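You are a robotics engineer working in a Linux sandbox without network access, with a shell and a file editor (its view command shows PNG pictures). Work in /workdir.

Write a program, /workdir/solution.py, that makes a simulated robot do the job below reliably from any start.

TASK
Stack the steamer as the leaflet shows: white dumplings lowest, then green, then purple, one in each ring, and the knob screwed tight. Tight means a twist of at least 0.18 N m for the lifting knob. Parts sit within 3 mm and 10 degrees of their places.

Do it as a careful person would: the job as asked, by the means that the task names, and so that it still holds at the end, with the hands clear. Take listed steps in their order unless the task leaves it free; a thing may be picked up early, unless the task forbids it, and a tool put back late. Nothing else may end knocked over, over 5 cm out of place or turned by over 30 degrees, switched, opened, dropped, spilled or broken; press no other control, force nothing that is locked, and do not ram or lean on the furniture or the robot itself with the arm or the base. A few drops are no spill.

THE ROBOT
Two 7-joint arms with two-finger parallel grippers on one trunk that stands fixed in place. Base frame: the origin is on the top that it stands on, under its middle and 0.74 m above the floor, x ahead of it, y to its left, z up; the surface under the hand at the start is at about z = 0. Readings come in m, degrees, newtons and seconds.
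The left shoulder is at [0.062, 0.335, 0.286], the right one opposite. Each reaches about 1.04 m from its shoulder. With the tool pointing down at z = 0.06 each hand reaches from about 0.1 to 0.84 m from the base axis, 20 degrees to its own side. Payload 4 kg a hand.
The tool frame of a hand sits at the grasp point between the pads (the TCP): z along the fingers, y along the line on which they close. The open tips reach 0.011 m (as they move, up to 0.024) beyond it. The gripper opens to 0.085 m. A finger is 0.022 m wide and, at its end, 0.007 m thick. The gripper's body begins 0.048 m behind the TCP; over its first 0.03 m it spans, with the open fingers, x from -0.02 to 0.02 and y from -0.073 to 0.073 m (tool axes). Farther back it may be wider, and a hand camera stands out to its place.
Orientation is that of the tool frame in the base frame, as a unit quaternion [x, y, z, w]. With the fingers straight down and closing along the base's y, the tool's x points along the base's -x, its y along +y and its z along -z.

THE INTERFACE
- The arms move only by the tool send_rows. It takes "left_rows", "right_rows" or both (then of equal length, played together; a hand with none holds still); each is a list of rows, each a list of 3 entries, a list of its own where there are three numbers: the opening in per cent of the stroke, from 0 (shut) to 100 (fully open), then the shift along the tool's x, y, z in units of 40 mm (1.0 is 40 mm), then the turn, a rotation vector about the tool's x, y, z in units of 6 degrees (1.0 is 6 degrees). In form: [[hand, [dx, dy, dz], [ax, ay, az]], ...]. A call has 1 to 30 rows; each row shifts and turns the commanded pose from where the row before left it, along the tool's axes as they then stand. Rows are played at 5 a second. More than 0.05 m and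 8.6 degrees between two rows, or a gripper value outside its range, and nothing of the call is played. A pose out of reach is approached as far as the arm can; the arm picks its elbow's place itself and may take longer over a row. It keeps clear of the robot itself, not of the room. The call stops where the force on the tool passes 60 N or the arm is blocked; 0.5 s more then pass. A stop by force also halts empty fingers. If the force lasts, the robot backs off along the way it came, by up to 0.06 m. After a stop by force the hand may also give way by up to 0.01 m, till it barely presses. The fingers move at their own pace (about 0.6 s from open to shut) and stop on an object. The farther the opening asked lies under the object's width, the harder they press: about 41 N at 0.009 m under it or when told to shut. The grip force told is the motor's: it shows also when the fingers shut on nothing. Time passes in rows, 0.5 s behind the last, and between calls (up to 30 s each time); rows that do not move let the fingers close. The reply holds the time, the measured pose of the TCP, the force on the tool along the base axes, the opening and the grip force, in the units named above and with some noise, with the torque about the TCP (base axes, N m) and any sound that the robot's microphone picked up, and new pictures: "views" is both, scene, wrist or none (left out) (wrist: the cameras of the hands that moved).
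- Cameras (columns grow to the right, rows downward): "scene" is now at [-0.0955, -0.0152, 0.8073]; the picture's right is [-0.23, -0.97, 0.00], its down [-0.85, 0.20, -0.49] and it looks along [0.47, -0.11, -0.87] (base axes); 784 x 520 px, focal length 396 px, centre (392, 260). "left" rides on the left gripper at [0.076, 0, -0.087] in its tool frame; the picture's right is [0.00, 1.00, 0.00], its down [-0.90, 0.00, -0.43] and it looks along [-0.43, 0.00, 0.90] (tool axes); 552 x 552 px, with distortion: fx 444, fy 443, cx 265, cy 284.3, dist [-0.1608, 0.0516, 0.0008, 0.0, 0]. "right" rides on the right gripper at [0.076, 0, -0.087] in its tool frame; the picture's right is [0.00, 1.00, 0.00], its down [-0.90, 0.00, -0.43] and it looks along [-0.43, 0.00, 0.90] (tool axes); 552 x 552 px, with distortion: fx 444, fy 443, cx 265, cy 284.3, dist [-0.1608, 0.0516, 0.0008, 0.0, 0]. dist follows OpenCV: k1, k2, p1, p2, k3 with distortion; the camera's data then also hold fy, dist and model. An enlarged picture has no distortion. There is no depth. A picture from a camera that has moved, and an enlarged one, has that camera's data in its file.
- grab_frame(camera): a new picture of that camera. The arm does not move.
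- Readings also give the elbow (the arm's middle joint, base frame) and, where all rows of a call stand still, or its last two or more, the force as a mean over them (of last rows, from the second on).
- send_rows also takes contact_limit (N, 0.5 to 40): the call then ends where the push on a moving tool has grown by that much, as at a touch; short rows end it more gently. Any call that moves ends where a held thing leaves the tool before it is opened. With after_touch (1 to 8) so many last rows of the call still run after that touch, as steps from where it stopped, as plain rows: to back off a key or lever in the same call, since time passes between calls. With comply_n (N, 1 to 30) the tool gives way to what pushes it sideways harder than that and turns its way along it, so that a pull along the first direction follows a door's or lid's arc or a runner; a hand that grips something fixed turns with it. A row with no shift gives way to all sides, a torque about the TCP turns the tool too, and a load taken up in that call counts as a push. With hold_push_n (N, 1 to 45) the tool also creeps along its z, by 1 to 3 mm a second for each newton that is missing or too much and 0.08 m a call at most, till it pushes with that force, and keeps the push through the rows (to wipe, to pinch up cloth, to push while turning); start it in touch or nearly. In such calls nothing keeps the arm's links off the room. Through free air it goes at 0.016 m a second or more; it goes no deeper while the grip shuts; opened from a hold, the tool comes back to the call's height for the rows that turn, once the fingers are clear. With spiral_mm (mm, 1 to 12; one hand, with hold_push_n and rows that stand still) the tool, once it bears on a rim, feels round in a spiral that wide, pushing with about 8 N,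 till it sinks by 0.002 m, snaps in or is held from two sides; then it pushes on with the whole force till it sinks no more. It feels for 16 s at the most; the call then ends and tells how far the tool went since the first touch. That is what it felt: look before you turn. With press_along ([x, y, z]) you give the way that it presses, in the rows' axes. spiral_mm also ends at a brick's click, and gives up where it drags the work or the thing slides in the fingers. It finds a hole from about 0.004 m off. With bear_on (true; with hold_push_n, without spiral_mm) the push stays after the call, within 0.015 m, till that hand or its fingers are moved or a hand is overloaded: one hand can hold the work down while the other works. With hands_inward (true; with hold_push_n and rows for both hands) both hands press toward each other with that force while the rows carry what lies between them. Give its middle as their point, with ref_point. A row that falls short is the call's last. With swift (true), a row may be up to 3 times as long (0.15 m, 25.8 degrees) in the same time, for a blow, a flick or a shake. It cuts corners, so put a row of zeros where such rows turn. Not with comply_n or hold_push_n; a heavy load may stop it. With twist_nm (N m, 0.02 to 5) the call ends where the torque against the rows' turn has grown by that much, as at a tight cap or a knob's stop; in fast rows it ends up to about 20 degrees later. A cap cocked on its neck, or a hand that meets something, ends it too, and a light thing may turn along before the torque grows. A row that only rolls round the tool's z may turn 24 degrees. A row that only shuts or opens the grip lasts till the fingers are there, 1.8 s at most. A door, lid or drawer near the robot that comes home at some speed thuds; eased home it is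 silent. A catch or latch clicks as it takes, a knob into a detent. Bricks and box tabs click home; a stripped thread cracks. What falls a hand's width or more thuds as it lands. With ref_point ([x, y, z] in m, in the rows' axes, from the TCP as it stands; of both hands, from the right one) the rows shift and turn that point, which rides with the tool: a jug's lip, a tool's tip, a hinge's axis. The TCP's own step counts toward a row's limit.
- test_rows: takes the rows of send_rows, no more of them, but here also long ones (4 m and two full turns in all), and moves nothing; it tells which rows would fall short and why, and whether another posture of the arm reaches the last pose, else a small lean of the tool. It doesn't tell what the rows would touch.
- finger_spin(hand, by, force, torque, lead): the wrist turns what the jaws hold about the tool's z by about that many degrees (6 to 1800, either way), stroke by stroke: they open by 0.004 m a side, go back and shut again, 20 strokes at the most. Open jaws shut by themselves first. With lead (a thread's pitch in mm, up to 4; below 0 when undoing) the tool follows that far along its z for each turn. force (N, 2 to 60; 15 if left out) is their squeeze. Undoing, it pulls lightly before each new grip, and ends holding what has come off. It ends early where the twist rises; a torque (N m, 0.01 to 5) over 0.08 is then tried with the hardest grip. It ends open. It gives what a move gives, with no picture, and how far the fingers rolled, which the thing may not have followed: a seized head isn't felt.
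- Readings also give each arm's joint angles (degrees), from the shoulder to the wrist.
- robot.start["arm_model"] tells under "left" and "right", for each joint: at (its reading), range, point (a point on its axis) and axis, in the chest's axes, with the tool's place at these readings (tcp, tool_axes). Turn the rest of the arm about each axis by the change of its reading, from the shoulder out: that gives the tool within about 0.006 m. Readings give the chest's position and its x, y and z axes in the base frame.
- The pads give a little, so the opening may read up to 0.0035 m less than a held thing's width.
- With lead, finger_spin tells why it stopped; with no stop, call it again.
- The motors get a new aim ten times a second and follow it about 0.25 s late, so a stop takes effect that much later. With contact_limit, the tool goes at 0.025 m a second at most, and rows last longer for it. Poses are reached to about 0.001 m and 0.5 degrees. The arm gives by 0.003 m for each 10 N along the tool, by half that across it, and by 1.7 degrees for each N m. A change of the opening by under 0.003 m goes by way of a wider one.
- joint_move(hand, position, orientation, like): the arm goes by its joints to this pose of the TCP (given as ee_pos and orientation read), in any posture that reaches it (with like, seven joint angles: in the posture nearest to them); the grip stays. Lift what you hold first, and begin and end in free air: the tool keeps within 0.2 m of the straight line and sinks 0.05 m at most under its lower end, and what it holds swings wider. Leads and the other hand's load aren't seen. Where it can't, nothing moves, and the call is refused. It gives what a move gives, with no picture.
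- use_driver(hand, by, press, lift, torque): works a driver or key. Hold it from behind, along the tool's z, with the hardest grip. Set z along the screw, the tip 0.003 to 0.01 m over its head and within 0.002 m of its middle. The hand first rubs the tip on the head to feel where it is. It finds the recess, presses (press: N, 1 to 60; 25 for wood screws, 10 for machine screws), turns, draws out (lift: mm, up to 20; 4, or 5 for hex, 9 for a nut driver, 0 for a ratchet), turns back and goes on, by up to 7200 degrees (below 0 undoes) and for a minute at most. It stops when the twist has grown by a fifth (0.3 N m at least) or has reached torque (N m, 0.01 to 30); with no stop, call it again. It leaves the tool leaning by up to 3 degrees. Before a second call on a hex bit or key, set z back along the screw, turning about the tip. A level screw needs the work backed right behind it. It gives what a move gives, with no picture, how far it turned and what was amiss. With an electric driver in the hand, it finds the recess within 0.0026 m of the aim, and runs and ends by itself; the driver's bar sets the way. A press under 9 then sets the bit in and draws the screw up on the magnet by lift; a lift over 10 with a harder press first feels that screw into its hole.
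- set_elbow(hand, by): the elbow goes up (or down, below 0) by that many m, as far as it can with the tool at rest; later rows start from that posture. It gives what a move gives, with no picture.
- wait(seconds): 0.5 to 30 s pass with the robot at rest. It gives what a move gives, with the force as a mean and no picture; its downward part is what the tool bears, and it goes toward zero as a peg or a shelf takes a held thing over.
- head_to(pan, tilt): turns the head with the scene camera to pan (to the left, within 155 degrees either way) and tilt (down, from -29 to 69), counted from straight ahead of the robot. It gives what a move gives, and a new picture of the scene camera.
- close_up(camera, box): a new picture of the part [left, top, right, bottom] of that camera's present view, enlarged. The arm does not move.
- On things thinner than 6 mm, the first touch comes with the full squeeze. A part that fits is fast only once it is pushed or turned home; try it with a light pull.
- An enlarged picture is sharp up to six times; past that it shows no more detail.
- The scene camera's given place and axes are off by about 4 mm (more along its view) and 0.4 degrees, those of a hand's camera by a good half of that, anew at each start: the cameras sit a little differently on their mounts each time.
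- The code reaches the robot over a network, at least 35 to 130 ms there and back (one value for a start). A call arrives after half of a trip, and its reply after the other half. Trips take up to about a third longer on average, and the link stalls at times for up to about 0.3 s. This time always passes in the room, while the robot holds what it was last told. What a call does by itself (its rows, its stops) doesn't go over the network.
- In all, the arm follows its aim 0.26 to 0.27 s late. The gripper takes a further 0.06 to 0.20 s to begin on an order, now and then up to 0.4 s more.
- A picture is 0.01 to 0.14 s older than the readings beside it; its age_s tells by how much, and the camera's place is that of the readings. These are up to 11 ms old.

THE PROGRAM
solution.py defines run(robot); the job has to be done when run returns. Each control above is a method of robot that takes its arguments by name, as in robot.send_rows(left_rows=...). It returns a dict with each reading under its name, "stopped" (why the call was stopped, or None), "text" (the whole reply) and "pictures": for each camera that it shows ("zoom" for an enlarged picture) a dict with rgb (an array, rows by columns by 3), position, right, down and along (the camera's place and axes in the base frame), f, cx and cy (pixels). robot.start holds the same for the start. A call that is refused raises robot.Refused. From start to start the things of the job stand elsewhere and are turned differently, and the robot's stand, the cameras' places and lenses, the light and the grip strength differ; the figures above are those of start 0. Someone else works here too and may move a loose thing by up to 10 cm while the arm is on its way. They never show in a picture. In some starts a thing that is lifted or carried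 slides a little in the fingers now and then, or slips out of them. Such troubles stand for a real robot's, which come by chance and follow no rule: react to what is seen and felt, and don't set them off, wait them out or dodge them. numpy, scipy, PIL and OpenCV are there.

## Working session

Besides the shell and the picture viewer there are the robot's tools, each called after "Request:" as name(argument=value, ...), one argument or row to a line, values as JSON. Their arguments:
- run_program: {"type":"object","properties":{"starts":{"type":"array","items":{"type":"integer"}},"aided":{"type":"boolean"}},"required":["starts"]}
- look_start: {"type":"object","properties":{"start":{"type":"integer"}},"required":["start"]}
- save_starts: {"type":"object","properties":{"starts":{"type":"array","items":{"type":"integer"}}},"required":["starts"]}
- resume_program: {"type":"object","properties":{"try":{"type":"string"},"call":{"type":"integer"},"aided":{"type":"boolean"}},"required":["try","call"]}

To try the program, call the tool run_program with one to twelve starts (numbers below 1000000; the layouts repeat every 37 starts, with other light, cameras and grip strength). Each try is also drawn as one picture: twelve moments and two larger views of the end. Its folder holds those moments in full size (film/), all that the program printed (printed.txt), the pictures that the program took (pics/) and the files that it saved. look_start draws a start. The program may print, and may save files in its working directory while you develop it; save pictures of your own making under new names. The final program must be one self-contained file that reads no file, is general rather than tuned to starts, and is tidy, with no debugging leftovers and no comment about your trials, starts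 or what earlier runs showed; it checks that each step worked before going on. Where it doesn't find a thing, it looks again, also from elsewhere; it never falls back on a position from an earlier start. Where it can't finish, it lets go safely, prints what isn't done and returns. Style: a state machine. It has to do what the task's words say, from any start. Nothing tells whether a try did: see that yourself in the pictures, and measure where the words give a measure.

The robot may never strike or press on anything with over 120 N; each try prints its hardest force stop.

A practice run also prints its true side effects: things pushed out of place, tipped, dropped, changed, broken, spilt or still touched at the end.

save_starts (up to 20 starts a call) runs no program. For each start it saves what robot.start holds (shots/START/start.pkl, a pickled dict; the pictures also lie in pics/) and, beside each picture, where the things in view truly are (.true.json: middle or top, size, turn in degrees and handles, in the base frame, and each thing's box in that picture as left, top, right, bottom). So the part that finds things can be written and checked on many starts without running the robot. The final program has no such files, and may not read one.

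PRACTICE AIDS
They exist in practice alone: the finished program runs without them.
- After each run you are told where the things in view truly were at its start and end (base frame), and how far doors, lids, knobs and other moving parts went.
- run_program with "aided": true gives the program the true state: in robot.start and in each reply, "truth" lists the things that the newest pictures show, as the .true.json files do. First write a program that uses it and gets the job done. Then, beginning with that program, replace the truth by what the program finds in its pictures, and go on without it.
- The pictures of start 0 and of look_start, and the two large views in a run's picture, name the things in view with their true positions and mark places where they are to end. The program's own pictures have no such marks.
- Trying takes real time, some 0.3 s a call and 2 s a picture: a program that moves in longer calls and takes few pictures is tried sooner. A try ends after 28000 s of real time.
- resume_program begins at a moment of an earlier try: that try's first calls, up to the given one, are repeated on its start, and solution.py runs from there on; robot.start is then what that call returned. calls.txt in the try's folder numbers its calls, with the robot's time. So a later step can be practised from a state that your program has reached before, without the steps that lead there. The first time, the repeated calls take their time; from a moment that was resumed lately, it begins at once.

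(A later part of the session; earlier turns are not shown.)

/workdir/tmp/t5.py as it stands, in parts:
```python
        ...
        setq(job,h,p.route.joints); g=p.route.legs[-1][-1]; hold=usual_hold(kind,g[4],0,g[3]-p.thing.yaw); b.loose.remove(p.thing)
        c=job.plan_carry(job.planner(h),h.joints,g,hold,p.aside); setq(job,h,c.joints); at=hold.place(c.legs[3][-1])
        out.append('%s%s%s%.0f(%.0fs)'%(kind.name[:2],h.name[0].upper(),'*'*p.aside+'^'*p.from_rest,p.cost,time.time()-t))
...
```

```bash
cd /workdir && sed -n 420,812p src/8_job.py
```

```text
                            picks += self.plan_pick(hand, thing, start, aside)
        self.pick = min(picks, key=lambda pick: pick.cost, default=None)
        return bool(picks)

    def plan_pick(self, hand, thing, start, aside):
        """The best way (as a list of one, or of none) to grip a part so that it can also be delivered."""
        kind = thing.kind
        ways = ways_to_grip(thing, aside)
        grips = np.array([usual_hold(kind, tilt, thing.lean).poses(thing.at, azimuth) for azimuth, tilt in ways[:, :2]])
        extra = ways[:, 3] + self.refusals(grips) + 3 * thing.misses
        from_rest, joints, pose = start
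        planner = self.planner(hand, without=thing)
        best = []
        for route in planner.routes(joints, pose, hover_over(grips), (0.0, TRAVEL_HEIGHT), kind.gap,
                                    lambda hovers: descent(kind, hovers), extra=extra, keep=8):
            if best and best[0].cost < route.cost + 2:
                break
            grip, swing = route.legs[-1][-1], ways[route.choice, 2]
            hold = usual_hold(kind, grip[4], thing.lean, grip[3] - thing.yaw).righted(thing.lean, swing)
            carry = self.plan_carry(planner, route.joints, grip, hold, aside)
            cost = (route.cost + REST_COST * (from_rest and not hand.parked) + ASIDE_COST * aside
                    + (carry.cost if carry else np.inf))
            if cost < (best[0].cost if best else np.inf):
                best = [Pick(cost, hand, thing, route, from_rest, aside, swing)]
        return best

    def plan_carry(self, planner, joints, pose, hold, aside):
        """The best route for a held part to just over its place, or None."""
        bench, kind = self.bench, hold.kind
        lift = pose[2] - hold.place(pose)[2]
        extra, stop_short = 0.0, 0.03
        if aside:
            spots = bench.free_spots(kind)
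            if not len(spots):
                return None
            ends = np.vstack([hold.poses(spot, AZIMUTHS[::2]) for spot in spots])
            extra = np.repeat(0.4 * np.arange(len(spots)), len(AZIMUTHS[::2]))
            heights = (0.06, OVER_ROD)
        elif kind in DUMPLINGS:
            sways = np.array([-36, -18, 0, 18, 36])
            rings = bench.free_rings()
            ends = np.vstack([hold.poses(ring, bearing(ring - bench.stand.at) + sways) for ring in rings])
            extra = np.tile(0.01 * np.abs(sways), len(rings))
            heights = (rings[0, 2] + 0.055, OVER_ROD)
        else:
            quarters = np.arange(0, 360, 90)
            azimuths = {PLATE: bench.stand.yaw + hold.turn + quarters, KNOB: AZIMUTHS,
                        SLEEVE: bench.stand.yaw + np.add.outer(quarters, (30, 45, 60)).ravel()}[kind]
            seat = KNOB_LOOSE if kind is KNOB else seat_height(*self.step)
            ends = hold.poses(bench.stand.at + seat * UP, azimuths)
            heights, stop_short = (OVER_ROD,), OVER_ROD - seat

        def then(goals):
            places = shifted(goals, -stop_short * UP)
            parts = bench.obstacles(rod=aside or kind in DUMPLINGS)
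            return [Leg(straight(goals, places, 5), kind.width, True, parts=parts),
                    Leg(straight(places, withdrawal(places), 3), kind.gap, True, parts=parts)]

        routes = planner.routes(joints, pose, shifted(ends, stop_short * UP), lift + np.array(heights),
                                kind.width, then, hold.load(), extra + self.refusals(ends))
        return routes[0] if routes else None

    def refusals(self, poses):
        """The added cost of poses like those that did not work out."""
        return sum((10.0 * ((apart(poses, pose) < 0.03) & (np.abs(wrap(poses[:, 3] - pose[3])) < 20)
                            & (np.abs(poses[:, 4] - pose[4]) < 5)) for pose in self.refused), 0.0)

    def sight(self, thing):
        """Look at a part with the picking hand, and say whether it is there and what is round it."""
        bench = self.bench
        on_stand = bench.on_stand(thing.at)
        view = self.body.look(self.hand, bench.blinds(stack=not on_stand))
        if on_stand:
            offset, axis = thing.kind.resting(thing.lean, thing.yaw)
            return fit_outline(view, thing.kind, thing.at + offset, axis, span=0.005)[1] > 0.25
        shown = bench.take_in(view, thing.at, 0.16)
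        if thing.kind is not PLATE:
            return thing in shown
        fit = find_plate_again(view, thing.at, 0.03)
        if fit and bench.room.floor(fit.at) != thing.at[2]:
            fit = find_plate(view, bench.spot_under(fit.at), 0.01)
        if PLATE in bench.dropped:
            fit = find_plate_propped(view, bench.spot_under(thing.at)) or fit
        if fit:
            thing.at, thing.yaw = fit.at, thing.yaw + wrap(fit.yaw - thing.yaw, 90)
        return fit is not None

    def still_there(self, thing):
        """Whether a part is seen about where it was thought to be.  One that is not seen is struck off."""
        at, yaw = thing.at, thing.yaw
        if self.sight(thing):
            return apart(thing.at, at) < 0.006 and abs(thing.yaw - yaw) < 6 and not thing.doubtful
        self.hint = at
        self.refused.append(self.pick.route.legs[-1][-1])
        self.bench.strike_off(thing)
        return False

    def approach(self):
        """Bring the open hand over the part."""
        pick, hand = self.pick, self.hand
        self.set_out(hand, pick.from_rest, pick.thing.kind.gap)
        if not hand.in_reach(*pick.route.legs):
            self.refused.append(pick.route.legs[-1][-1])
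            return State.CHOOSE
        hand.move(*pick.route.legs[:3])
        return State.GRASP if self.still_there(pick.thing) else State.CHOOSE

    def grasp(self):
        """Look once more from close by, go down round the part and shut the fingers on it."""
        hand, thing = self.hand, self.pick.thing
        kind, (azimuth, tilt) = thing.kind, self.pick.route.legs[-1][-1, 3:]
        usual = usual_hold(kind, tilt, thing.lean)
        hand.move(shifted(usual.poses(thing.at, azimuth), 0.03 * UP), speed=0.12)
        if not self.still_there(thing):
            return State.CHOOSE
        grip = usual.poses(thing.at, azimuth)
        above = shifted(grip, 0.03 * UP)
        parts = self.bench.obstacles(without=thing)
        way = straight(above, grip, 3)
        if parts.gap(placed_spheres(hand_spheres(kind.gap), way[:, :3], tool_axes(way))[None])[0] < -0.001:
            return State.CHOOSE
        hand.settle(above)
        met = hand.move(grip, speed=0.025, touch=5) and hand.pose[2] - grip[2] > 0.002
        if met or abs(hand.grip(kind.squeeze) - kind.width) > 0.0035:
            hand.grip(kind.gap)
            hand.move(above, speed=0.08)
            self.refused += [grip] if met else []
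            thing.misses += 1
            thing.doubtful = self.bench.may_be_toppled(kind)
            return State.CHOOSE
        position, axes = hand.frame
        hold = Hold(kind, (thing.at - position) @ axes * [1, 0, 1], hand.pose[4], hand.pose[3] - thing.yaw)
        self.hold, self.goal = hold.righted(thing.lean, self.pick.swing), grip
        self.bench.strike_off(thing)
        return State.CARRY

    def check_hold(self):
        if self.hand.reading("opening") < self.hold.kind.width - 0.0035:
            raise Slipped

    def carry(self):
        """Lift the part and take it to just over its place, or to a free spot if there is no way there."""
        hand, pick = self.hand, self.pick
        self.attempt("carry a part to its place", 15)
        route = self.plan_carry(self.planner(hand), hand.joints, hand.pose, self.hold, pick.aside)
        if route is None:
            if np.linalg.norm((hand.pose - pick.route.legs[-1][-1])[:3]) < 0.015:
                self.refused.append(hand.pose)
                self.goal = hand.pose
                return State.PUT_ASIDE
            if pick.aside:
                raise CannotFinish(f"found no clear way with the {self.hold.kind.name}")
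            pick.aside = True
            return State.CARRY
        self.goal = route.legs[3][-1]
        if not hand.in_reach(*route.legs):
            self.refused.append(self.goal)
            return State.CARRY
        hand.move(route.legs[0], speed=0.12)
        self.check_hold()
        hand.move(*route.legs[1:3])
        self.check_hold()
        if pick.aside:
            return State.PUT_ASIDE
        return {PLATE: State.THREAD_ON, SLEEVE: State.THREAD_ON, KNOB: State.SET_KNOB}.get(
            self.hold.kind, State.SET_IN_RING)

    # -- putting a part in its place

    def let_go(self):
        hand, kind = self.hand, self.hold.kind
        self.hold = None
        hand.grip(kind.gap)
        hand.move(withdrawal(hand.pose), speed=0.12)

    def put_aside(self):
        """Stand the part on the table, to be gripped anew."""
        hand, hold = self.hand, self.hold
        hand.feel_down(self.goal, 3, beyond=0.006)
        self.bench.let_lie(hold.kind, hold.place(hand.pose), hand.pose[3] - hold.turn)
        self.refused.append(self.goal)
        self.let_go()
        return State.INSPECT

    def set_in_ring(self):
        """Find the ring once more and stand the dumpling in it."""
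        hand, hold, bench = self.hand, self.hold, self.bench
        view, before = self.body.look(hand), bench.top_plate.at
        fit = find_plate_again(view, before, 0.015, least=14)
        if fit:
            bench.top_plate_seen(fit)
        if apart(bench.top_plate.at, before) > 0.006:
            return State.CARRY
        ring = min(bench.free_rings(), key=lambda ring: apart(ring, hold.place(self.goal)))
        goal = hold.poses(ring + SETTLING * heading(self.goal[3]), self.goal[3])
        hand.settle(shifted(goal, 0.02 * UP))
        over = hand.feel_down(goal, 2.5, beyond=0.002)
        if over is not None and over > 0.009:
            self.pick.aside = True
            return State.CARRY
        self.let_go()
        return State.INSPECT

    def see_held_plate(self):
        """Correct the hold by the held plate's steam holes."""
        hand, hold = self.hand, self.hold
        view, pose = self.body.look(hand), hand.pose
        leans = [tuple(np.radians(lean) * heading(pose[3] + 90)[:2]) for lean in (0, -6, 6, -12, 12)]
        fit = find_plate(view, hold.place(pose), 0.012, free=True, leans=leans, least=16)
        if fit:
            position, axes = hand.frame
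            ahead = np.degrees(np.arcsin(fit.axes[:, 2] @ heading(pose[3])))
            self.hold = Hold(PLATE, (fit.at - position) @ axes, pose[4] + ahead,
                             hold.turn + wrap(pose[3] - fit.yaw - hold.turn, 90))
        return fit is not None

    def thread_on(self):
        """Lower a plate or a sleeve down the rod, feeling round where it meets the rod's end or a ledge."""
        hand, stand = self.hand, self.bench.stand
        azimuth, seat = self.goal[3], seat_height(*self.step)
        if self.hold.kind is PLATE:
            self.see_held_plate()
            azimuth += wrap(stand.yaw + self.hold.turn - azimuth, 90)
        hold, axis = self.hold, stand.at
        hand.settle(hold.poses(axis + (ROD_TOP + 0.012) * UP, azimuth))
        for number, twist in enumerate((0, 0, 0, 0, 4, -4, 8, -8, 0)):
            goal = hold.poses(axis + seat * UP, azimuth + twist)
            if number:
                hand.move(at_height(goal, hand.pose[2] + 0.001), speed=0.03)
            over = hand.feel_down(goal, 6, beyond=0.008)
            if over is None:
                break
            if over < (0.012 if number else 0.003):
                self.let_go()
                return State.INSPECT
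            if seat + over > ROD_SHOULDER - 0.008:
                hand.feel_round(5, 0.003)
                if hold.place(hand.pose)[2] > ROD_TOP - 0.006:
                    break
            axis = hold.place(hand.pose) * [1, 1, 0]
        return self.try_again()

    def try_again(self):
        """Lift the part off the rod and set it down, so that both can be measured anew."""
        hand = self.hand
        hand.move(shifted(hand.pose, (OVER_ROD - self.hold.place(hand.pose)[2]) * UP), speed=0.05)
        self.pick.aside = True
        return State.CARRY

    def set_knob(self):
        """Lower the knob over the rod's end, feeling round for it if need be."""
        hand = self.hand
        goal = self.hold.poses(self.bench.stand.at + KNOB_LOOSE * UP, self.goal[3])
        hand.settle(shifted(goal, 0.018 * UP), within=0.0004)
        over = hand.feel_down(goal, 3, beyond=0.004)
        if over is not None and over > 0.002:
            hand.feel_round(5, 0.004)
        if over is None or abs(hand.pose[2] - goal[2]) > 0.0035:
            return self.try_again()
        self.let_go()
        return State.INSPECT

    def screw_tight(self):
        """Run the knob down its thread stroke by stroke, tighten it, and see that it sits on the sleeve."""
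        stand, seat = self.bench.stand, seat_height(KNOB, 3)
        self.attempt("screw the knob tight", 4)
        grips = usual_hold(KNOB, 0).poses(stand.at + seat * UP, AZIMUTHS)
        hand = self.go_and_look(self.ready_hands(stand.at), shifted(grips, 0.04 * UP))
        if hand is None:
            raise CannotFinish("could not get a hand over the knob")
        if self.knob_height(hand) is None:
            return State.INSPECT
        hand.opening, stops, misses = KNOB.gap, 0, 0
        for _ in range(28):
            if self.turn_knob(hand, grips[0, :3], stops, misses):
                stops += 1
            else:
                stops, misses = 0, misses + (stops > 1)
            if stops == 5 or misses == 4:
                break
        hand.settle(np.array([*grips[0, :3], hand.pose[3], 0.0]))
        height = self.knob_height(hand)
        self.tight = stops == 5 and height is not None and height < (seat + KNOB_LOOSE) / 2
        hand.move(withdrawal(hand.pose), speed=0.12)
        return State.INSPECT

    @staticmethod
    def turn_knob(hand, place, stops, misses):
        """One stroke from a fresh grip.  Returns whether the rising twist stopped it.

        Each stop in a row raises the twist that is asked for.  Each miss of the full twist, as
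        when the pads slide, lowers that a little.  The push keeps the free stand from turning.
        """
        ahead, back = hand.room_to_roll()
        hand.roll(-np.clip(330 - ahead, 0, max(back - 30, 0)), 24)
        hand.settle(np.array([*place, hand.pose[3], 0.0]))
        try:
            if abs(hand.grip(KNOB.squeeze) - KNOB.width) > 0.0035:
                raise Hindered("the fingers missed the knob")
            squeeze = float(hand.reading("finger_force"))
            push = np.interp(squeeze, (20, 40), (6, 12))
            if not stops:
                stroke = np.clip(hand.room_to_roll()[0] - 90, 30, 240)
                return hand.roll(stroke, 12, hold_push_n=push, twist_nm=RUN_DOWN_NM)
            full = np.interp(squeeze, (20, 40), TIGHT_NM) * 0.92 ** misses
            return hand.roll(40, 2, hold_push_n=push, twist_nm=SNUG_NM if stops == 1 else full)
        finally:
            hand.grip(KNOB.gap)
            hand.aim_at(*hand.frame)

    def knob_height(self, hand):
        """The height at which a hand over the rod sees the knob's base, or None if it is not there."""
        middle = self.bench.stand.at + (seat_height(KNOB, 3) + KNOB_LOOSE) / 2 * UP
        base, fit, _ = fit_outline(self.body.look(hand), KNOB, middle, ways=np.array([hand.frame[1][:, 1], UP]))
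        return base[2] if fit > SEEN and apart(base, middle) < 0.003 and abs(base[2] - middle[2]) < 0.007 else None

    # -- checking

    def inspect(self):
        """Look down on the stack and list what is truly on its top tier, and what stands close by."""
        bench = self.bench
        self.attempt("make out the stack", 12)
        view, hand = self.look_down_on_rod()
        if bench.steps_left() and self.step[0] is PLATE:
            seat = bench.stand.at + seat_height(*self.step) * UP
            for span in (0.015, MOVED):
                fit = find_plate(view, seat, span, free=True, least=50)
                if fit and abs(fit.at[2] - seat[2]) < 0.003 and fit.lean < 4:
                    bench.stacked.append(Thing(PLATE, seat, bench.stand.yaw if span == MOVED else fit.yaw))
                    break
        if bench.top_plate is None:
            return State.MEASURE_ROD
        before = bench.top_plate.at
        fit = find_plate_again(view, before, 0.015, least=12)
        if fit is None:
            return State.INSPECT
        bench.top_plate_seen(fit)
        if apart(fit.at, view.position) > 0.02:
            return State.INSPECT
        bench.read_top_tier(view)
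        bench.take_in(self.body.view(hand.name, view.picture, bench.blinds()), bench.stand.at, 0.12)
        return State.CHOOSE

    def recover(self):
        """After a slip or a stop: go on with what is still held, or else start afresh from the stack."""
        again = self.attempt("go on after a slip or a stop", 8)
        if self.bench is None or self.bench.stand not in self.measured:
            return State.FIND_STAND if self.bench else State.LOOK_ROUND
        if self.hold is not None:
            if abs(self.hand.reading("opening") - self.hold.kind.width) < 0.0035:
                self.refused.append(self.goal)
                return State.CARRY
            kind, self.hint = self.hold.kind, self.hold.place(self.hand.pose)
            self.bench.dropped.add(kind)
            self.bench.let_lie(kind, self.hint, self.hand.pose[3] - self.hold.turn)
            self.let_go()
        elif self.pick is not None:
            self.refused.append(self.pick.route.legs[-1][-1])
        if again > 1:
            self.park_both()
        return State.INSPECT

    def give_up(self):
        """Set down what is held, and end."""
        if self.hold is not None:
            hand, hold, self.hold = self.hand, self.hold, None
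            with suppress(*self.setbacks):
                on_rod = apart(hold.place(hand.pose), self.bench.stand.at) < 0.006
                route = not on_rod and self.plan_carry(self.planner(hand), hand.joints, hand.pose, hold, aside=True)
                if route:
                    hand.move(*route.legs[:3])
                hand.feel_down(shifted(hand.pose, -hold.place(hand.pose)[2] * UP), 3)
            with suppress(*self.setbacks):
                hand.grip(hold.kind.gap)
                hand.move(withdrawal(hand.pose), speed=0.12)
        return State.FINISH

    def finish(self):
        """Take the hands away and say how far the job got."""
        left = self.bench.steps_left() if self.bench else STEPS
        for hand in self.body.hands if self.bench else ():
            with suppress(*self.setbacks):
                self.park(hand)
        if left:
            print("Not done: " + ", ".join(kind.name for kind, _ in left) + ".")
        elif not self.tight:
            print("Not done: tightening the knob.")
        else:
            print("The steamer is stacked and its knob is tight.")


def run(robot):
    Job(robot).run()
```

```bash
cd /workdir && cat src/6_body.py src/7_bench.py; cat dev/load.py; cat tmp/x_drop.py; nproc
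```

```text
# ---------------------------------------------------------------- the robot

class Slipped(Exception):
    """The held part has left the fingers."""


class Hindered(Exception):
    """A move ended short of its goal."""


class Hand:
    """One arm with its gripper and camera, and the pose that it was last told to take."""

    def __init__(self, body, name):
        self.body = body
        self.name = name
        self.arm = Arm(body.robot.start, name)
        self.opening = STROKE
        self.rest = self.arm.rest_posture(0)
        self.parked = False
        self.calibrated = False
        self.aim_at(*self.frame)

    def reading(self, what):
        return np.array(self.body.readings[f"{self.name}_{what}"])

    @property
    def frame(self):
        return self.reading("ee_pos"), Rotation.from_quat(self.reading("orientation")).as_matrix()

    @property
    def pose(self):
        return pose_of(*self.frame)

    @property
    def joints(self):
        return np.radians(self.reading("joint angles"))

    def spheres(self):
        points = self.arm.forward(self.joints[None])[2][0]
        return np.vstack([placed_spheres(hand_spheres(float(self.reading("opening"))), *self.frame),
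                          self.arm.link_spheres(points)])

    def aim_at(self, position, axes):
        self.aim_position, self.aim_axes = np.array(position), axes

    def correct_aim(self):
        """Draw the remembered pose towards the measured one, which scatters round the true one."""
        position, axes = self.frame
        turn = Rotation.from_matrix(axes @ self.aim_axes.T).as_rotvec()
        if np.linalg.norm(position - self.aim_position) > 0.005 or np.linalg.norm(turn) > 0.025:
            self.aim_at(position, axes)
        else:
            self.aim_at(self.aim_position + 0.4 * (position - self.aim_position),
                        Rotation.from_rotvec(0.2 * turn).as_matrix() @ self.aim_axes)

    def sampled(self, legs, speed):
        """The poses, one for each row, that lead along the legs and ease in and out of each."""
        start, result = pose_of(self.aim_position, self.aim_axes), []
        for leg in legs:
            leg = np.array(leg, float).reshape(-1, 5)
            leg[:, 3] -= 360 * np.round((leg[0, 3] - start[3]) / 360)
            way = np.append(0, route_length(start, leg))
            if way[-1] < 0.02 and len(legs) > 1:
                continue
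            full_rows = way[-1] * 0.2 / speed
            shares = np.ones(int(np.ceil(full_rows + 1)) if full_rows > 0.5 else 1)
            shares[[0, -1]] = 0.5
            stops = np.cumsum(shares) / shares.sum() * way[-1]
            result.extend(np.column_stack([np.interp(stops, way, column) for column in np.vstack([start, leg]).T]))
            start = leg[-1]
        return result

    def rows_through(self, poses):
        position, axes, rows = self.aim_position, self.aim_axes, []
        for pose in poses:
            goal = tool_axes(pose)
            turn = Rotation.from_matrix(axes.T @ goal).as_rotvec(degrees=True)
            rows.append([100 * self.opening / STROKE, ((pose[:3] - position) @ axes / 0.04).tolist(),
                         (turn / 6).tolist()])
            position, axes = pose[:3], goal
        return rows

    def send(self, rows, **options):
        reply = self.body.call("send_rows", **{f"{self.name}_rows": rows}, **options)
        self.parked = False
        return reply["stopped"] or ("out of reach" if "out of reach" in reply["text"] else None)

    def move(self, *legs, speed=0.2, touch=None):
        """Go along the legs.  With `touch` (N), stop at a contact and return whether there was one."""
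        poses = self.sampled(legs, speed)
        options = {} if touch is None else {"contact_limit": touch}
        for first in range(0, len(poses), 30):
            part = poses[first:first + 30]
            stopped = self.send(self.rows_through(part), **options)
            if stopped:
                self.aim_at(*self.frame)
                if "left the tool" in stopped:
                    raise Slipped
                if touch is None or "as much as was asked" not in stopped:
                    raise Hindered(stopped)
                return True
            self.aim_at(part[-1][:3], tool_axes(part[-1]))
            self.correct_aim()
        return False

    def settle(self, pose, within=0.0006):
        """Go to a pose nearby, and again while the hand is off to the side."""
        for _ in range(4):
            self.move(pose, speed=0.08)
            if apart(self.pose, pose) < within:
                break

    def feel_down(self, pose, force, beyond=0.003):
        """Lower the hand to a little under a pose, slowly at the end.

        Returns how far over that pose it met something, or None.
        """
        near = shifted(pose, 0.005 * UP)
        touched = self.aim_position[2] > near[2] + 0.001 and self.move(near, speed=0.025, touch=force)
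        touched = touched or self.move(shifted(pose, -beyond * UP), speed=0.007, touch=force)
        over = self.pose[2] - pose[2]
        return over if touched or over > 0.0025 - beyond else None

    def in_reach(self, *legs):
        """Whether the robot itself expects to get through these legs."""
        poses = self.sampled(legs, 0.2)
        poses = poses[(len(poses) - 1) % (1 + len(poses) // 30)::1 + len(poses) // 30]
        return not poses or "fall short" not in self.body.call(
            "test_rows", **{f"{self.name}_rows": self.rows_through(poses)})["text"]

    def grip(self, opening):
        """Set the fingers, and return how far apart they end."""
        self.opening = opening
        self.send(self.still_rows(1))
        return float(self.reading("opening"))

    def still_rows(self, count, turn=0.0):
        return [[100 * self.opening / STROKE, [0, 0, 0], [0, 0, turn / count / 6]]] * count

    def roll(self, angle, step, **options):
        """Turn about the tool's z, by at most `step` a row.  Returns whether the twist ended it."""
        stopped = self.send(self.still_rows(max(int(np.ceil(abs(angle) / step)), 1), angle), **options)
        self.aim_at(*self.frame)
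        if stopped in (None, "out of reach"):
            return False
        if "torque grew" not in stopped:
            raise Hindered(stopped)
        return True

    def feel_round(self, force, width):
        """Push down, feeling round in a spiral till the held part sinks."""
        self.send(self.still_rows(1), hold_push_n=force, spiral_mm=width / MM,
                  press_along=(-UP @ self.aim_axes).tolist())
        self.aim_at(*self.frame)

    def room_to_roll(self):
        """How far the joints let the tool turn clockwise and anticlockwise, after a move."""
        return np.abs(self.body.readings.get(f"{self.name} joints allow a turn about the tool's z of", (150, 150)))

    def swing_to(self, joints):
        tcp, tool = (part[0] for part in self.arm.forward(joints[None])[:2])
        reply = self.body.call("joint_move", hand=self.name, position=tcp.tolist(),
                               orientation=Rotation.from_matrix(tool).as_quat().tolist(),
                               like=np.degrees(joints).tolist())
        self.parked = False
        self.aim_at(tcp, tool)
        self.correct_aim()
        if reply["stopped"]:
            raise Hindered(reply["stopped"])


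class Body:
    """The robot: its newest readings, its hands, and what is known of its cameras."""

    def __init__(self, robot):
        self.robot = robot
        self.readings = robot.start
        self.hands = [Hand(self, name) for name in HANDS]
        self.mounts = {camera: np.zeros(6) for camera in ("scene", *HANDS)}
        self.tints = {camera: np.zeros(3) for camera in ("scene", *HANDS)}

    def call(self, control, **arguments):
        reply = getattr(self.robot, control)(**arguments)
        if "left_ee_pos" in reply:
            self.readings = reply
        return reply

    def other(self, hand):
        return self.hands[1 - self.hands.index(hand)]

    def spheres(self):
        return np.vstack([TRUNK, *(part for hand in self.hands for part in (hand.arm.pillar, hand.spheres()))])

    def view(self, camera, picture, blinds=(), robot=None):
        return View(picture, self.mounts[camera], self.tints[camera],
                    self.spheres() if robot is None else robot, blinds)

    def look(self, hand, blinds=()):
        """A new view from a hand.  Its camera's place is reckoned from the TCP, by which the hand is led."""
        picture = self.call("grab_frame", camera=hand.name)["pictures"][hand.name]
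        position, axes = hand.frame
        return self.view(hand.name, {**picture, "position": position + axes @ CAMERA_PLACE}, blinds)

    def turn_head(self, pan, tilt, blinds=()):
        return self.view("scene", self.call("head_to", pan=pan, tilt=tilt)["pictures"]["scene"], blinds)

    def enlarge(self, camera, view, points):
        """An enlarged view of the part of `view` that holds these points, or `view` if they are outside."""
        pixels = view.project(points)
        half = np.max(np.ptp(pixels, axis=0) / view.size) * view.size / 2
        half = np.clip(half, view.size / 12, view.size / 2 - 1)
        middle = (pixels.min(0) + pixels.max(0)) / 2
        if (middle < 0).any() or (middle > view.size).any():
            return view
        middle = np.clip(middle, half, view.size - half)
        box = [int(round(edge)) for edge in (*(middle - half), *(middle + half))]
        picture = self.call("close_up", camera=camera, box=box)["pictures"]["zoom"]
        return self.view(camera, {**picture, "position": view.picture["position"]}, view.blinds)


# ---------------------------------------------------------------- what is known of the table

RING_SLACK = 0.0022         # how far a dumpling may be seen from the middle of its ring
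KEPT_SLACK = 0.0028         # the same for one that has already passed
ELBOW_ROOM = 0.106          # nearer to the rod, a part may be out of reach once the stack is tall


def circle_round(centre, radius):
    return centre + radius * heading(np.arange(0.0, 360.0, 15.0))


def seat_height(kind, tier):
    """The height of a part's base in the finished stack."""
    plate = COLLAR_TOP + tier * TIER
    return plate + (PLATE_SKIN if kind in DUMPLINGS else HUB_HEIGHT if kind is SLEEVE else 0.0)


class Bench:
    """The room, the stand, the parts that are stacked on it and those that still lie about."""

    def __init__(self, room):
        self.room = room
        self.stand = None
        self.stacked = []
        self.loose = []
        self.dropped = set()    # the kinds of which a part may have fallen

    def may_be_toppled(self, kind):
        return kind in self.dropped and kind in SMALL

    def of_kind(self, kind):
        """The loose parts of a kind, without those that the fingers keep missing."""
        return [thing for thing in self.loose if thing.kind is kind and thing.misses < 3]

    def crowding(self, next_kind):
        """The small parts for later steps that stand too near the stack."""
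        return [thing for kind in SMALL if kind is not next_kind for thing in self.of_kind(kind)
                if PLATE.radius < apart(thing.at, self.stand.at) < ELBOW_ROOM and not thing.doubtful]

    def still_loose(self, kind):
        return kind.count - sum(thing.kind is kind for thing in self.stacked)

    def steps_left(self):
        return [(kind, tier) for number, (kind, tier) in enumerate(STEPS)
                if sum(later is kind for later, _ in STEPS[number:]) <= self.still_loose(kind)]

    @property
    def tiers(self):
        return PLATE.count - self.still_loose(PLATE)

    @property
    def top_plate(self):
        return next((thing for thing in reversed(self.stacked) if thing.kind is PLATE), None)

    def rings(self):
        plate = self.top_plate
        return plate.at + RING_CIRCLE * heading(plate.yaw + np.arange(0, 360, 90)) + PLATE_SKIN * UP

    def top_dumplings(self):
        return [thing for thing in self.stacked
                if thing.kind in DUMPLINGS and thing.at[2] > self.top_plate.at[2]]

    def free_rings(self):
        return np.array([ring for ring in self.rings()
                         if all(apart(ring, thing.at) > 0.02 for thing in self.top_dumplings())])

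    def on_stand(self, point):
        return self.stand is not None and apart(point, self.stand.at) < PLATE.radius

    def spot_under(self, point):
        """Where a part would rest that came down at this place."""
        floor = self.room.floor(point)
        if self.on_stand(point):
            floor = STAND.height if self.top_plate is None else self.top_plate.at[2] + PLATE_SKIN
        return np.array([*point[:2], floor])

    def let_lie(self, kind, point, yaw):
        """Note a part that has left the fingers over this place, unless it may have gone down the rod."""
        if kind in DUMPLINGS or not self.on_stand(point):
            self.loose.append(Thing(kind, self.spot_under(point), yaw, doubtful=self.may_be_toppled(kind)))

    def strike_off(self, *things):
        self.loose = [thing for thing in self.loose if thing not in things]

    def forget(self, kind):
        self.strike_off(*(thing for thing in self.loose if thing.kind is kind))

    def top_plate_seen(self, fit):
        """Carry the stack along to where its top plate is seen."""
        plate = self.top_plate
        middle, turn = plate.at * [1, 1, 0], wrap(fit.yaw - plate.yaw, 90)
        for thing in (self.stand, *self.stacked):
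            thing.at = fit.at * [1, 1, 0] + about_z(turn) @ (thing.at - middle)
            thing.yaw += turn
        self.stand.at = plate.at * [1, 1, 0]

    def dumplings_shown(self, view):
        """The bases of the dumplings that a view from above shows on the top plate.

        In the plate's glare a white one has hardly any outline, but still covers its ring's holes.
        """
        kind, rings = DUMPLINGS[self.tiers - 1], self.rings()
        holes = np.array([holes_shown(view, ring, self.top_plate.yaw) for ring in rings])
        between = rings.mean(0) + (rings - rings.mean(0)) @ about_z(45).T
        fits = [fit_outline(view, kind, near, span=0.02) for near in (*rings, *between)]
        bases = []
        for base, fit, _ in sorted(fits, key=lambda found: -found[1]):
            if fit > SEEN and all(apart(base, other) > 1.5 * kind.radius for other in (*bases, *rings[holes > 0.95])):
                bases.append(base)
        for ring in rings[holes < 0.4]:
            if all(apart(ring, base) > kind.radius for base in bases):
                base, fit, _ = fit_outline(view, kind, ring, span=0.006)
                bases.append(base if fit > 0.23 else ring)
        return bases

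    def read_top_tier(self, view):
        """List what a view from above shows on the top plate and the rod; a dumpling off its ring counts as loose."""
        tier, passed = self.tiers - 1, self.top_dumplings()
        self.stacked = [thing for thing in self.stacked if thing.at[2] <= self.top_plate.at[2]]
        self.strike_off(*(thing for thing in self.loose if self.on_stand(thing.at) and not thing.may_lie))
        fallen = [thing for thing in self.loose if self.on_stand(thing.at)]
        for base in self.dumplings_shown(view):
            known = any(apart(base, thing.at) < 0.003 for thing in passed)
            if known or all(apart(base, thing.at) > 0.03 for thing in fallen):
                in_ring = apart(base, self.rings()).min() < (KEPT_SLACK if known else RING_SLACK)
                (self.stacked if in_ring else self.loose).append(Thing(DUMPLINGS[tier], base))
        rod, fit, _ = fit_outline(view, ROD_END, self.stand.at, span=0.003)
        if fit > 0.7 and apart(rod, self.stand.at) < 0.0025:
            self.stand.at = rod
        sleeve = Thing(SLEEVE, self.stand.at + seat_height(SLEEVE, tier) * UP)
        knob = Thing(KNOB, self.stand.at + KNOB_LOOSE * UP)
        if colour_shares(view, KNOB, knob.at)[0] > 0.6:
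            self.stacked += [sleeve, knob]
        elif fit_outline(view, SLEEVE, sleeve.at, span=0.003)[1] > 0.6:
            self.stacked.append(sleeve)

    def blinds(self, stack=True):
        """The leaflet, whose print looks like parts, and the stack, whose parts are not loose."""
        blinds = [self.room.leaflet.face()]
        if stack and self.stand is not None:
            top = STAND.height if self.top_plate is None else self.top_plate.at[2] + PLATE_SKIN
            rim = circle_round(self.stand.at, STAND.radius + 0.002)
            blinds.append(np.vstack([rim, rim + top * UP]))
            rod = circle_round(self.stand.at, 0.008)
            blinds.append(np.vstack([rod, rod + ROD_TOP * UP]))
            for thing in self.stacked[-5:]:
                if thing.kind is not PLATE:
                    rim = circle_round(thing.at, thing.kind.radius + 0.002)
                    blinds.append(np.vstack([rim, rim + thing.kind.height * UP]))
        return blinds

    def obstacles(self, without=None, rod=True):
        balls, drums = [], []
        if self.stand is not None:
            top = STAND.height if self.top_plate is None else self.top_plate.at[2] - 0.002
            drums += [(*self.stand.at[:2], STAND.radius, 0, top), (*self.stand.at[:2], 0.012, 0, COLLAR_TOP - 0.004)]
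            drums += [(*self.stand.at[:2], 0.0057, 0, ROD_TOP)] if rod else []
        for thing in self.loose + (self.top_dumplings() if self.top_plate else []):
            x, y, z = thing.at
            if thing is without:
                continue
            if thing.may_lie:
                balls.append((x, y, z + 0.015, 0.021))
            elif thing.kind in DUMPLINGS:
                balls.append((x, y, z + 0.0105, 0.02))
            elif thing.kind is PLATE:
                drums += [(x, y, PLATE.radius, 0, z + 0.006), (x, y, 0.011, 0, z + HUB_HEIGHT)]
            else:
                drums.append((x, y, thing.kind.radius, 0, z + thing.kind.height))
        return Obstacles(balls, drums)

    def take_in(self, view, centre, half_size, sure=True):
        """Bring the small loose parts up to date from a view.  Returns those that it shows.

        Only a `sure` view moves known parts and drops those whose places it shows empty.
        """
        self.strike_off(*(thing for thing in self.loose if not self.still_loose(thing.kind)))
        shown = []
        for kind in filter(self.still_loose, SMALL):
            known = [thing for thing in self.loose if thing.kind is kind]
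            for thing in known if sure else []:
                if view.sample(view.clear, circle_round(thing.at + 0.015 * UP, kind.radius)).mean() > 0.4:
                    seen = fit_small(view, thing)
                    if seen.confirms:
                        thing.at = self.spot_under(seen.at)
                        shown.append(thing)
            for found in find_small(view, self, kind, centre, half_size):
                if (any(apart(found.at, plate.at) < PLATE.radius for plate in self.of_kind(PLATE))
                        or Obstacles(view.robot).gap(np.append(found.at, 0.0)[None])[0] < 0.005):
                    continue
                same = min((thing for thing in known if apart(thing.at, found.at) < 0.02),
                           key=lambda thing: apart(thing.at, found.at), default=found)
                if same is found:
                    self.loose.append(found)
                elif sure and same not in shown:
                    same.at, same.doubtful = found.at, found.doubtful
                shown.append(same)
            for thing in known if sure else []:
                rim = circle_round(thing.at + 0.015 * UP, kind.radius + 0.01)
                if thing not in shown and view.sample(view.clear, rim).mean() > 0.9:
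                    if colour_shares(view, kind, thing.at)[0] < 0.3:
                        self.strike_off(thing)
        return shown

    def free_spots(self, kind):
        """Places in the middle of the table with room round them, best first."""
        middle = np.array([0.3, self.stand.at[1] / 2, 0.0])
        spots = level_grid(middle, 0.25, 0.02).reshape(-1, 3)
        probes = np.column_stack([spots + 0.002 * UP, np.full(len(spots), kind.radius)])[:, None]
        room = np.minimum.reduce([
            self.obstacles().gap(probes), Obstacles(boxes=self.room.rims()).gap(probes) + 0.025,
            Obstacles(balls=TRUNK, boxes=self.room.furniture()).gap(probes) - 0.04])
        order = np.argsort(apart(spots, middle) - 4 * np.minimum(room, 0.06))
        chosen = []
        for spot in spots[order[(room[order] > 0.032) & (apart(spots[order], self.stand.at) > ELBOW_ROOM + 0.015)]]:
            if len(chosen) < 6 and all(apart(spot, other) > 0.05 for other in chosen):
                chosen.append(self.spot_under(spot))
        return np.array(chosen)

import glob,json,pickle,time,sys,os
for _f in sorted(glob.glob('/workdir/src/*.py')): exec(compile(open(_f).read(),_f,'exec'))
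np.set_printoptions(precision=4,suppress=True,linewidth=200)
def load(path):
    p=json.load(open(path[:-4]+'.json'))
    p={k:(np.array(v,float) if isinstance(v,list) else v) for k,v in p.items()}
    p['rgb']=cv2.imread(path)[...,::-1].copy(); return p
def draw(view,pts,im=None,col=(0,255,255),k=1):
    if im is None: im=cv2.resize(view.picture['rgb'][...,::-1].copy(),None,fx=k,fy=k,interpolation=cv2.INTER_CUBIC)
    for u,v in (view.project(np.asarray(pts)).reshape(-1,2)+0.5)*k-0.5: cv2.circle(im,(int(round(u)),int(round(v))),1,col,-1)
    return im
sys.path.insert(0,'/workdir')
from montage import montage
_h=open('/workdir/dev/hooks.py').read(); exec(_h[_h.index('_KINDS='):_h.index('_RESUME=None')])
class Fake:
    class Refused(Exception): pass
    def __init__(s,st): s.start=st
class Run:
    """r=Run(12,0); r.view(call); r.job(call)"""
    def __init__(s,n,start):
        s.d=f'/workdir/runs/{n:03d}_start{start}'
        calls=[l.split() for l in open(s.d+'/calls.txt') if l[0].isdigit()]
        s.calls=[int(c[0]) for c in calls if c[-1] in('grab_frame','close_up','head_to')]
        files=sorted((f for f in glob.glob(s.d+'/pics/*.png') if '/000_' not in f),key=lambda f:int(os.path.basename(f).split('_')[0]))
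        s.calls=s.calls[-len(files):] if files else []
        s.files=dict(zip(s.calls,files)); s.states=sorted(int(f[-8:-4]) for f in glob.glob(s.d+'/state_*.pkl'))
        s.meta={p[0]:p for p in pickle.load(open(s.d+'/pics.pkl','rb'))} if os.path.exists(s.d+'/pics.pkl') else {}
    def job(s,call):
        n=max([k for k in s.states if k<=call],default=s.states[0]); d=pickle.load(open(f'{s.d}/state_{n:04d}.pkl','rb'))
        j=Job(Fake({**d['start'],**d['readings']})); _restore(j,d); return j
    def camera(s,call):
        k=s.calls.index(call)
        while 'zoom' in s.files[s.calls[k]]: k-=1
        return s.files[s.calls[k]][:-4].split('_')[-1]
    def view(s,call,blinds=False):
        j=s.job(call); c=s.camera(call); pic=load(s.files[call])
        if call in s.meta: rb=s.meta[call][3]
        else: rb=()
        if c!='scene' and len(rb):
            nh=len(hand_spheres(0.05)); k=len(TRUNK)+11+(0 if c=='left' else nh+14+11); H=rb[k:k+nh,:3]
            z=(H[-10]-H[-1]); z/=np.linalg.norm(z); tcp=H[-10]+0.112*z; x=H[-7]-tcp+0.098*z; x/=np.linalg.norm(x)
            pic['position']=tcp+np.column_stack([x,np.cross(z,x),z])@CAMERA_PLACE
        return View(pic,j.body.mounts[c],j.body.tints[c],rb,j.bench.blinds() if blinds else ())
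    def truth(s,call): return s.meta[call][2]
    def show(s,calls,cols=4,scale=0.7,out='tmp/m1.png'): montage([s.files[c] for c in calls],out,cols,scale,[str(c) for c in calls])
_carry=Job.carry; _send=Hand.send; _ARM=[None]; _DONE=set(); _RNG=[None]
_P={'plate':0.55,'sleeve':0.4,'knob':0.7}
def _tcarry(self):
    if _RNG[0] is None: _RNG[0]=np.random.default_rng(int(self.body.robot.start['pictures']['scene']['rgb'].sum()))
    key=len(self.bench.stacked)
    if key not in _DONE:
        _DONE.add(key)
        if _RNG[0].random()<_P.get(self.hold.kind.name,0.14): _ARM[0]=[_RNG[0].uniform(0.05,0.3),self.hold.kind]
    try: return _carry(self)
    finally: _ARM[0]=None
Job.carry=_tcarry
def _tsend(self,rows,**o):
    if _ARM[0]:
        for k,r in enumerate(rows):
            _ARM[0][0]-=0.04*np.linalg.norm(r[1])
            if _ARM[0][0]<0:
                kind=_ARM[0][1]; _ARM[0]=None
                rows=rows[:k]+[[100*kind.gap/STROKE,*x[1:]] for x in (rows[k:]+self.still_rows(2))[:2]]
                _send(self,rows); self.aim_at(*self.frame); print('DROP',_N[0],kind.name,self.pose)
                self.grip(0.0); raise Slipped
    return _send(self,rows,**o)
Hand.send=_tsend
2
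```

```bash
cd /workdir && sed -e 's/c=job.plan_carry(job.planner(h),h.joints,g,hold,p.aside); setq/c=job.plan_carry(job.planner(h),h.joints,g,hold,p.aside)\n        if c is None: print("NONE",out,kind.name,tier,h.name,g,np.degrees(h.joints),h.arm.margins(h.joints),p.cost,p.aside,p.thing.at, b.stand.at); break\n        setq/' tmp/t5.py > tmp/t5b.py && time python tmp/t5b.py 13
```

```text
NONE ['parkl:1', 'parkr:1'] plate 0 left [  0.2835   0.0496   0.031  -90.     -20.    ] [ 48.5816  44.7681 -16.7764 106.1177  26.7323  52.1344   6.8886] [126.4184  56.7681 158.2236  38.8823 148.2677  64.8656 168.1114] 14.794427437124316 True [0.2835 0.0536 0.    ] [0.298 0.149 0.   ]
13 parkl:1 parkr:1 total 1s
real	0m3.269s
user	0m3.040s
sys	0m0.260s
```

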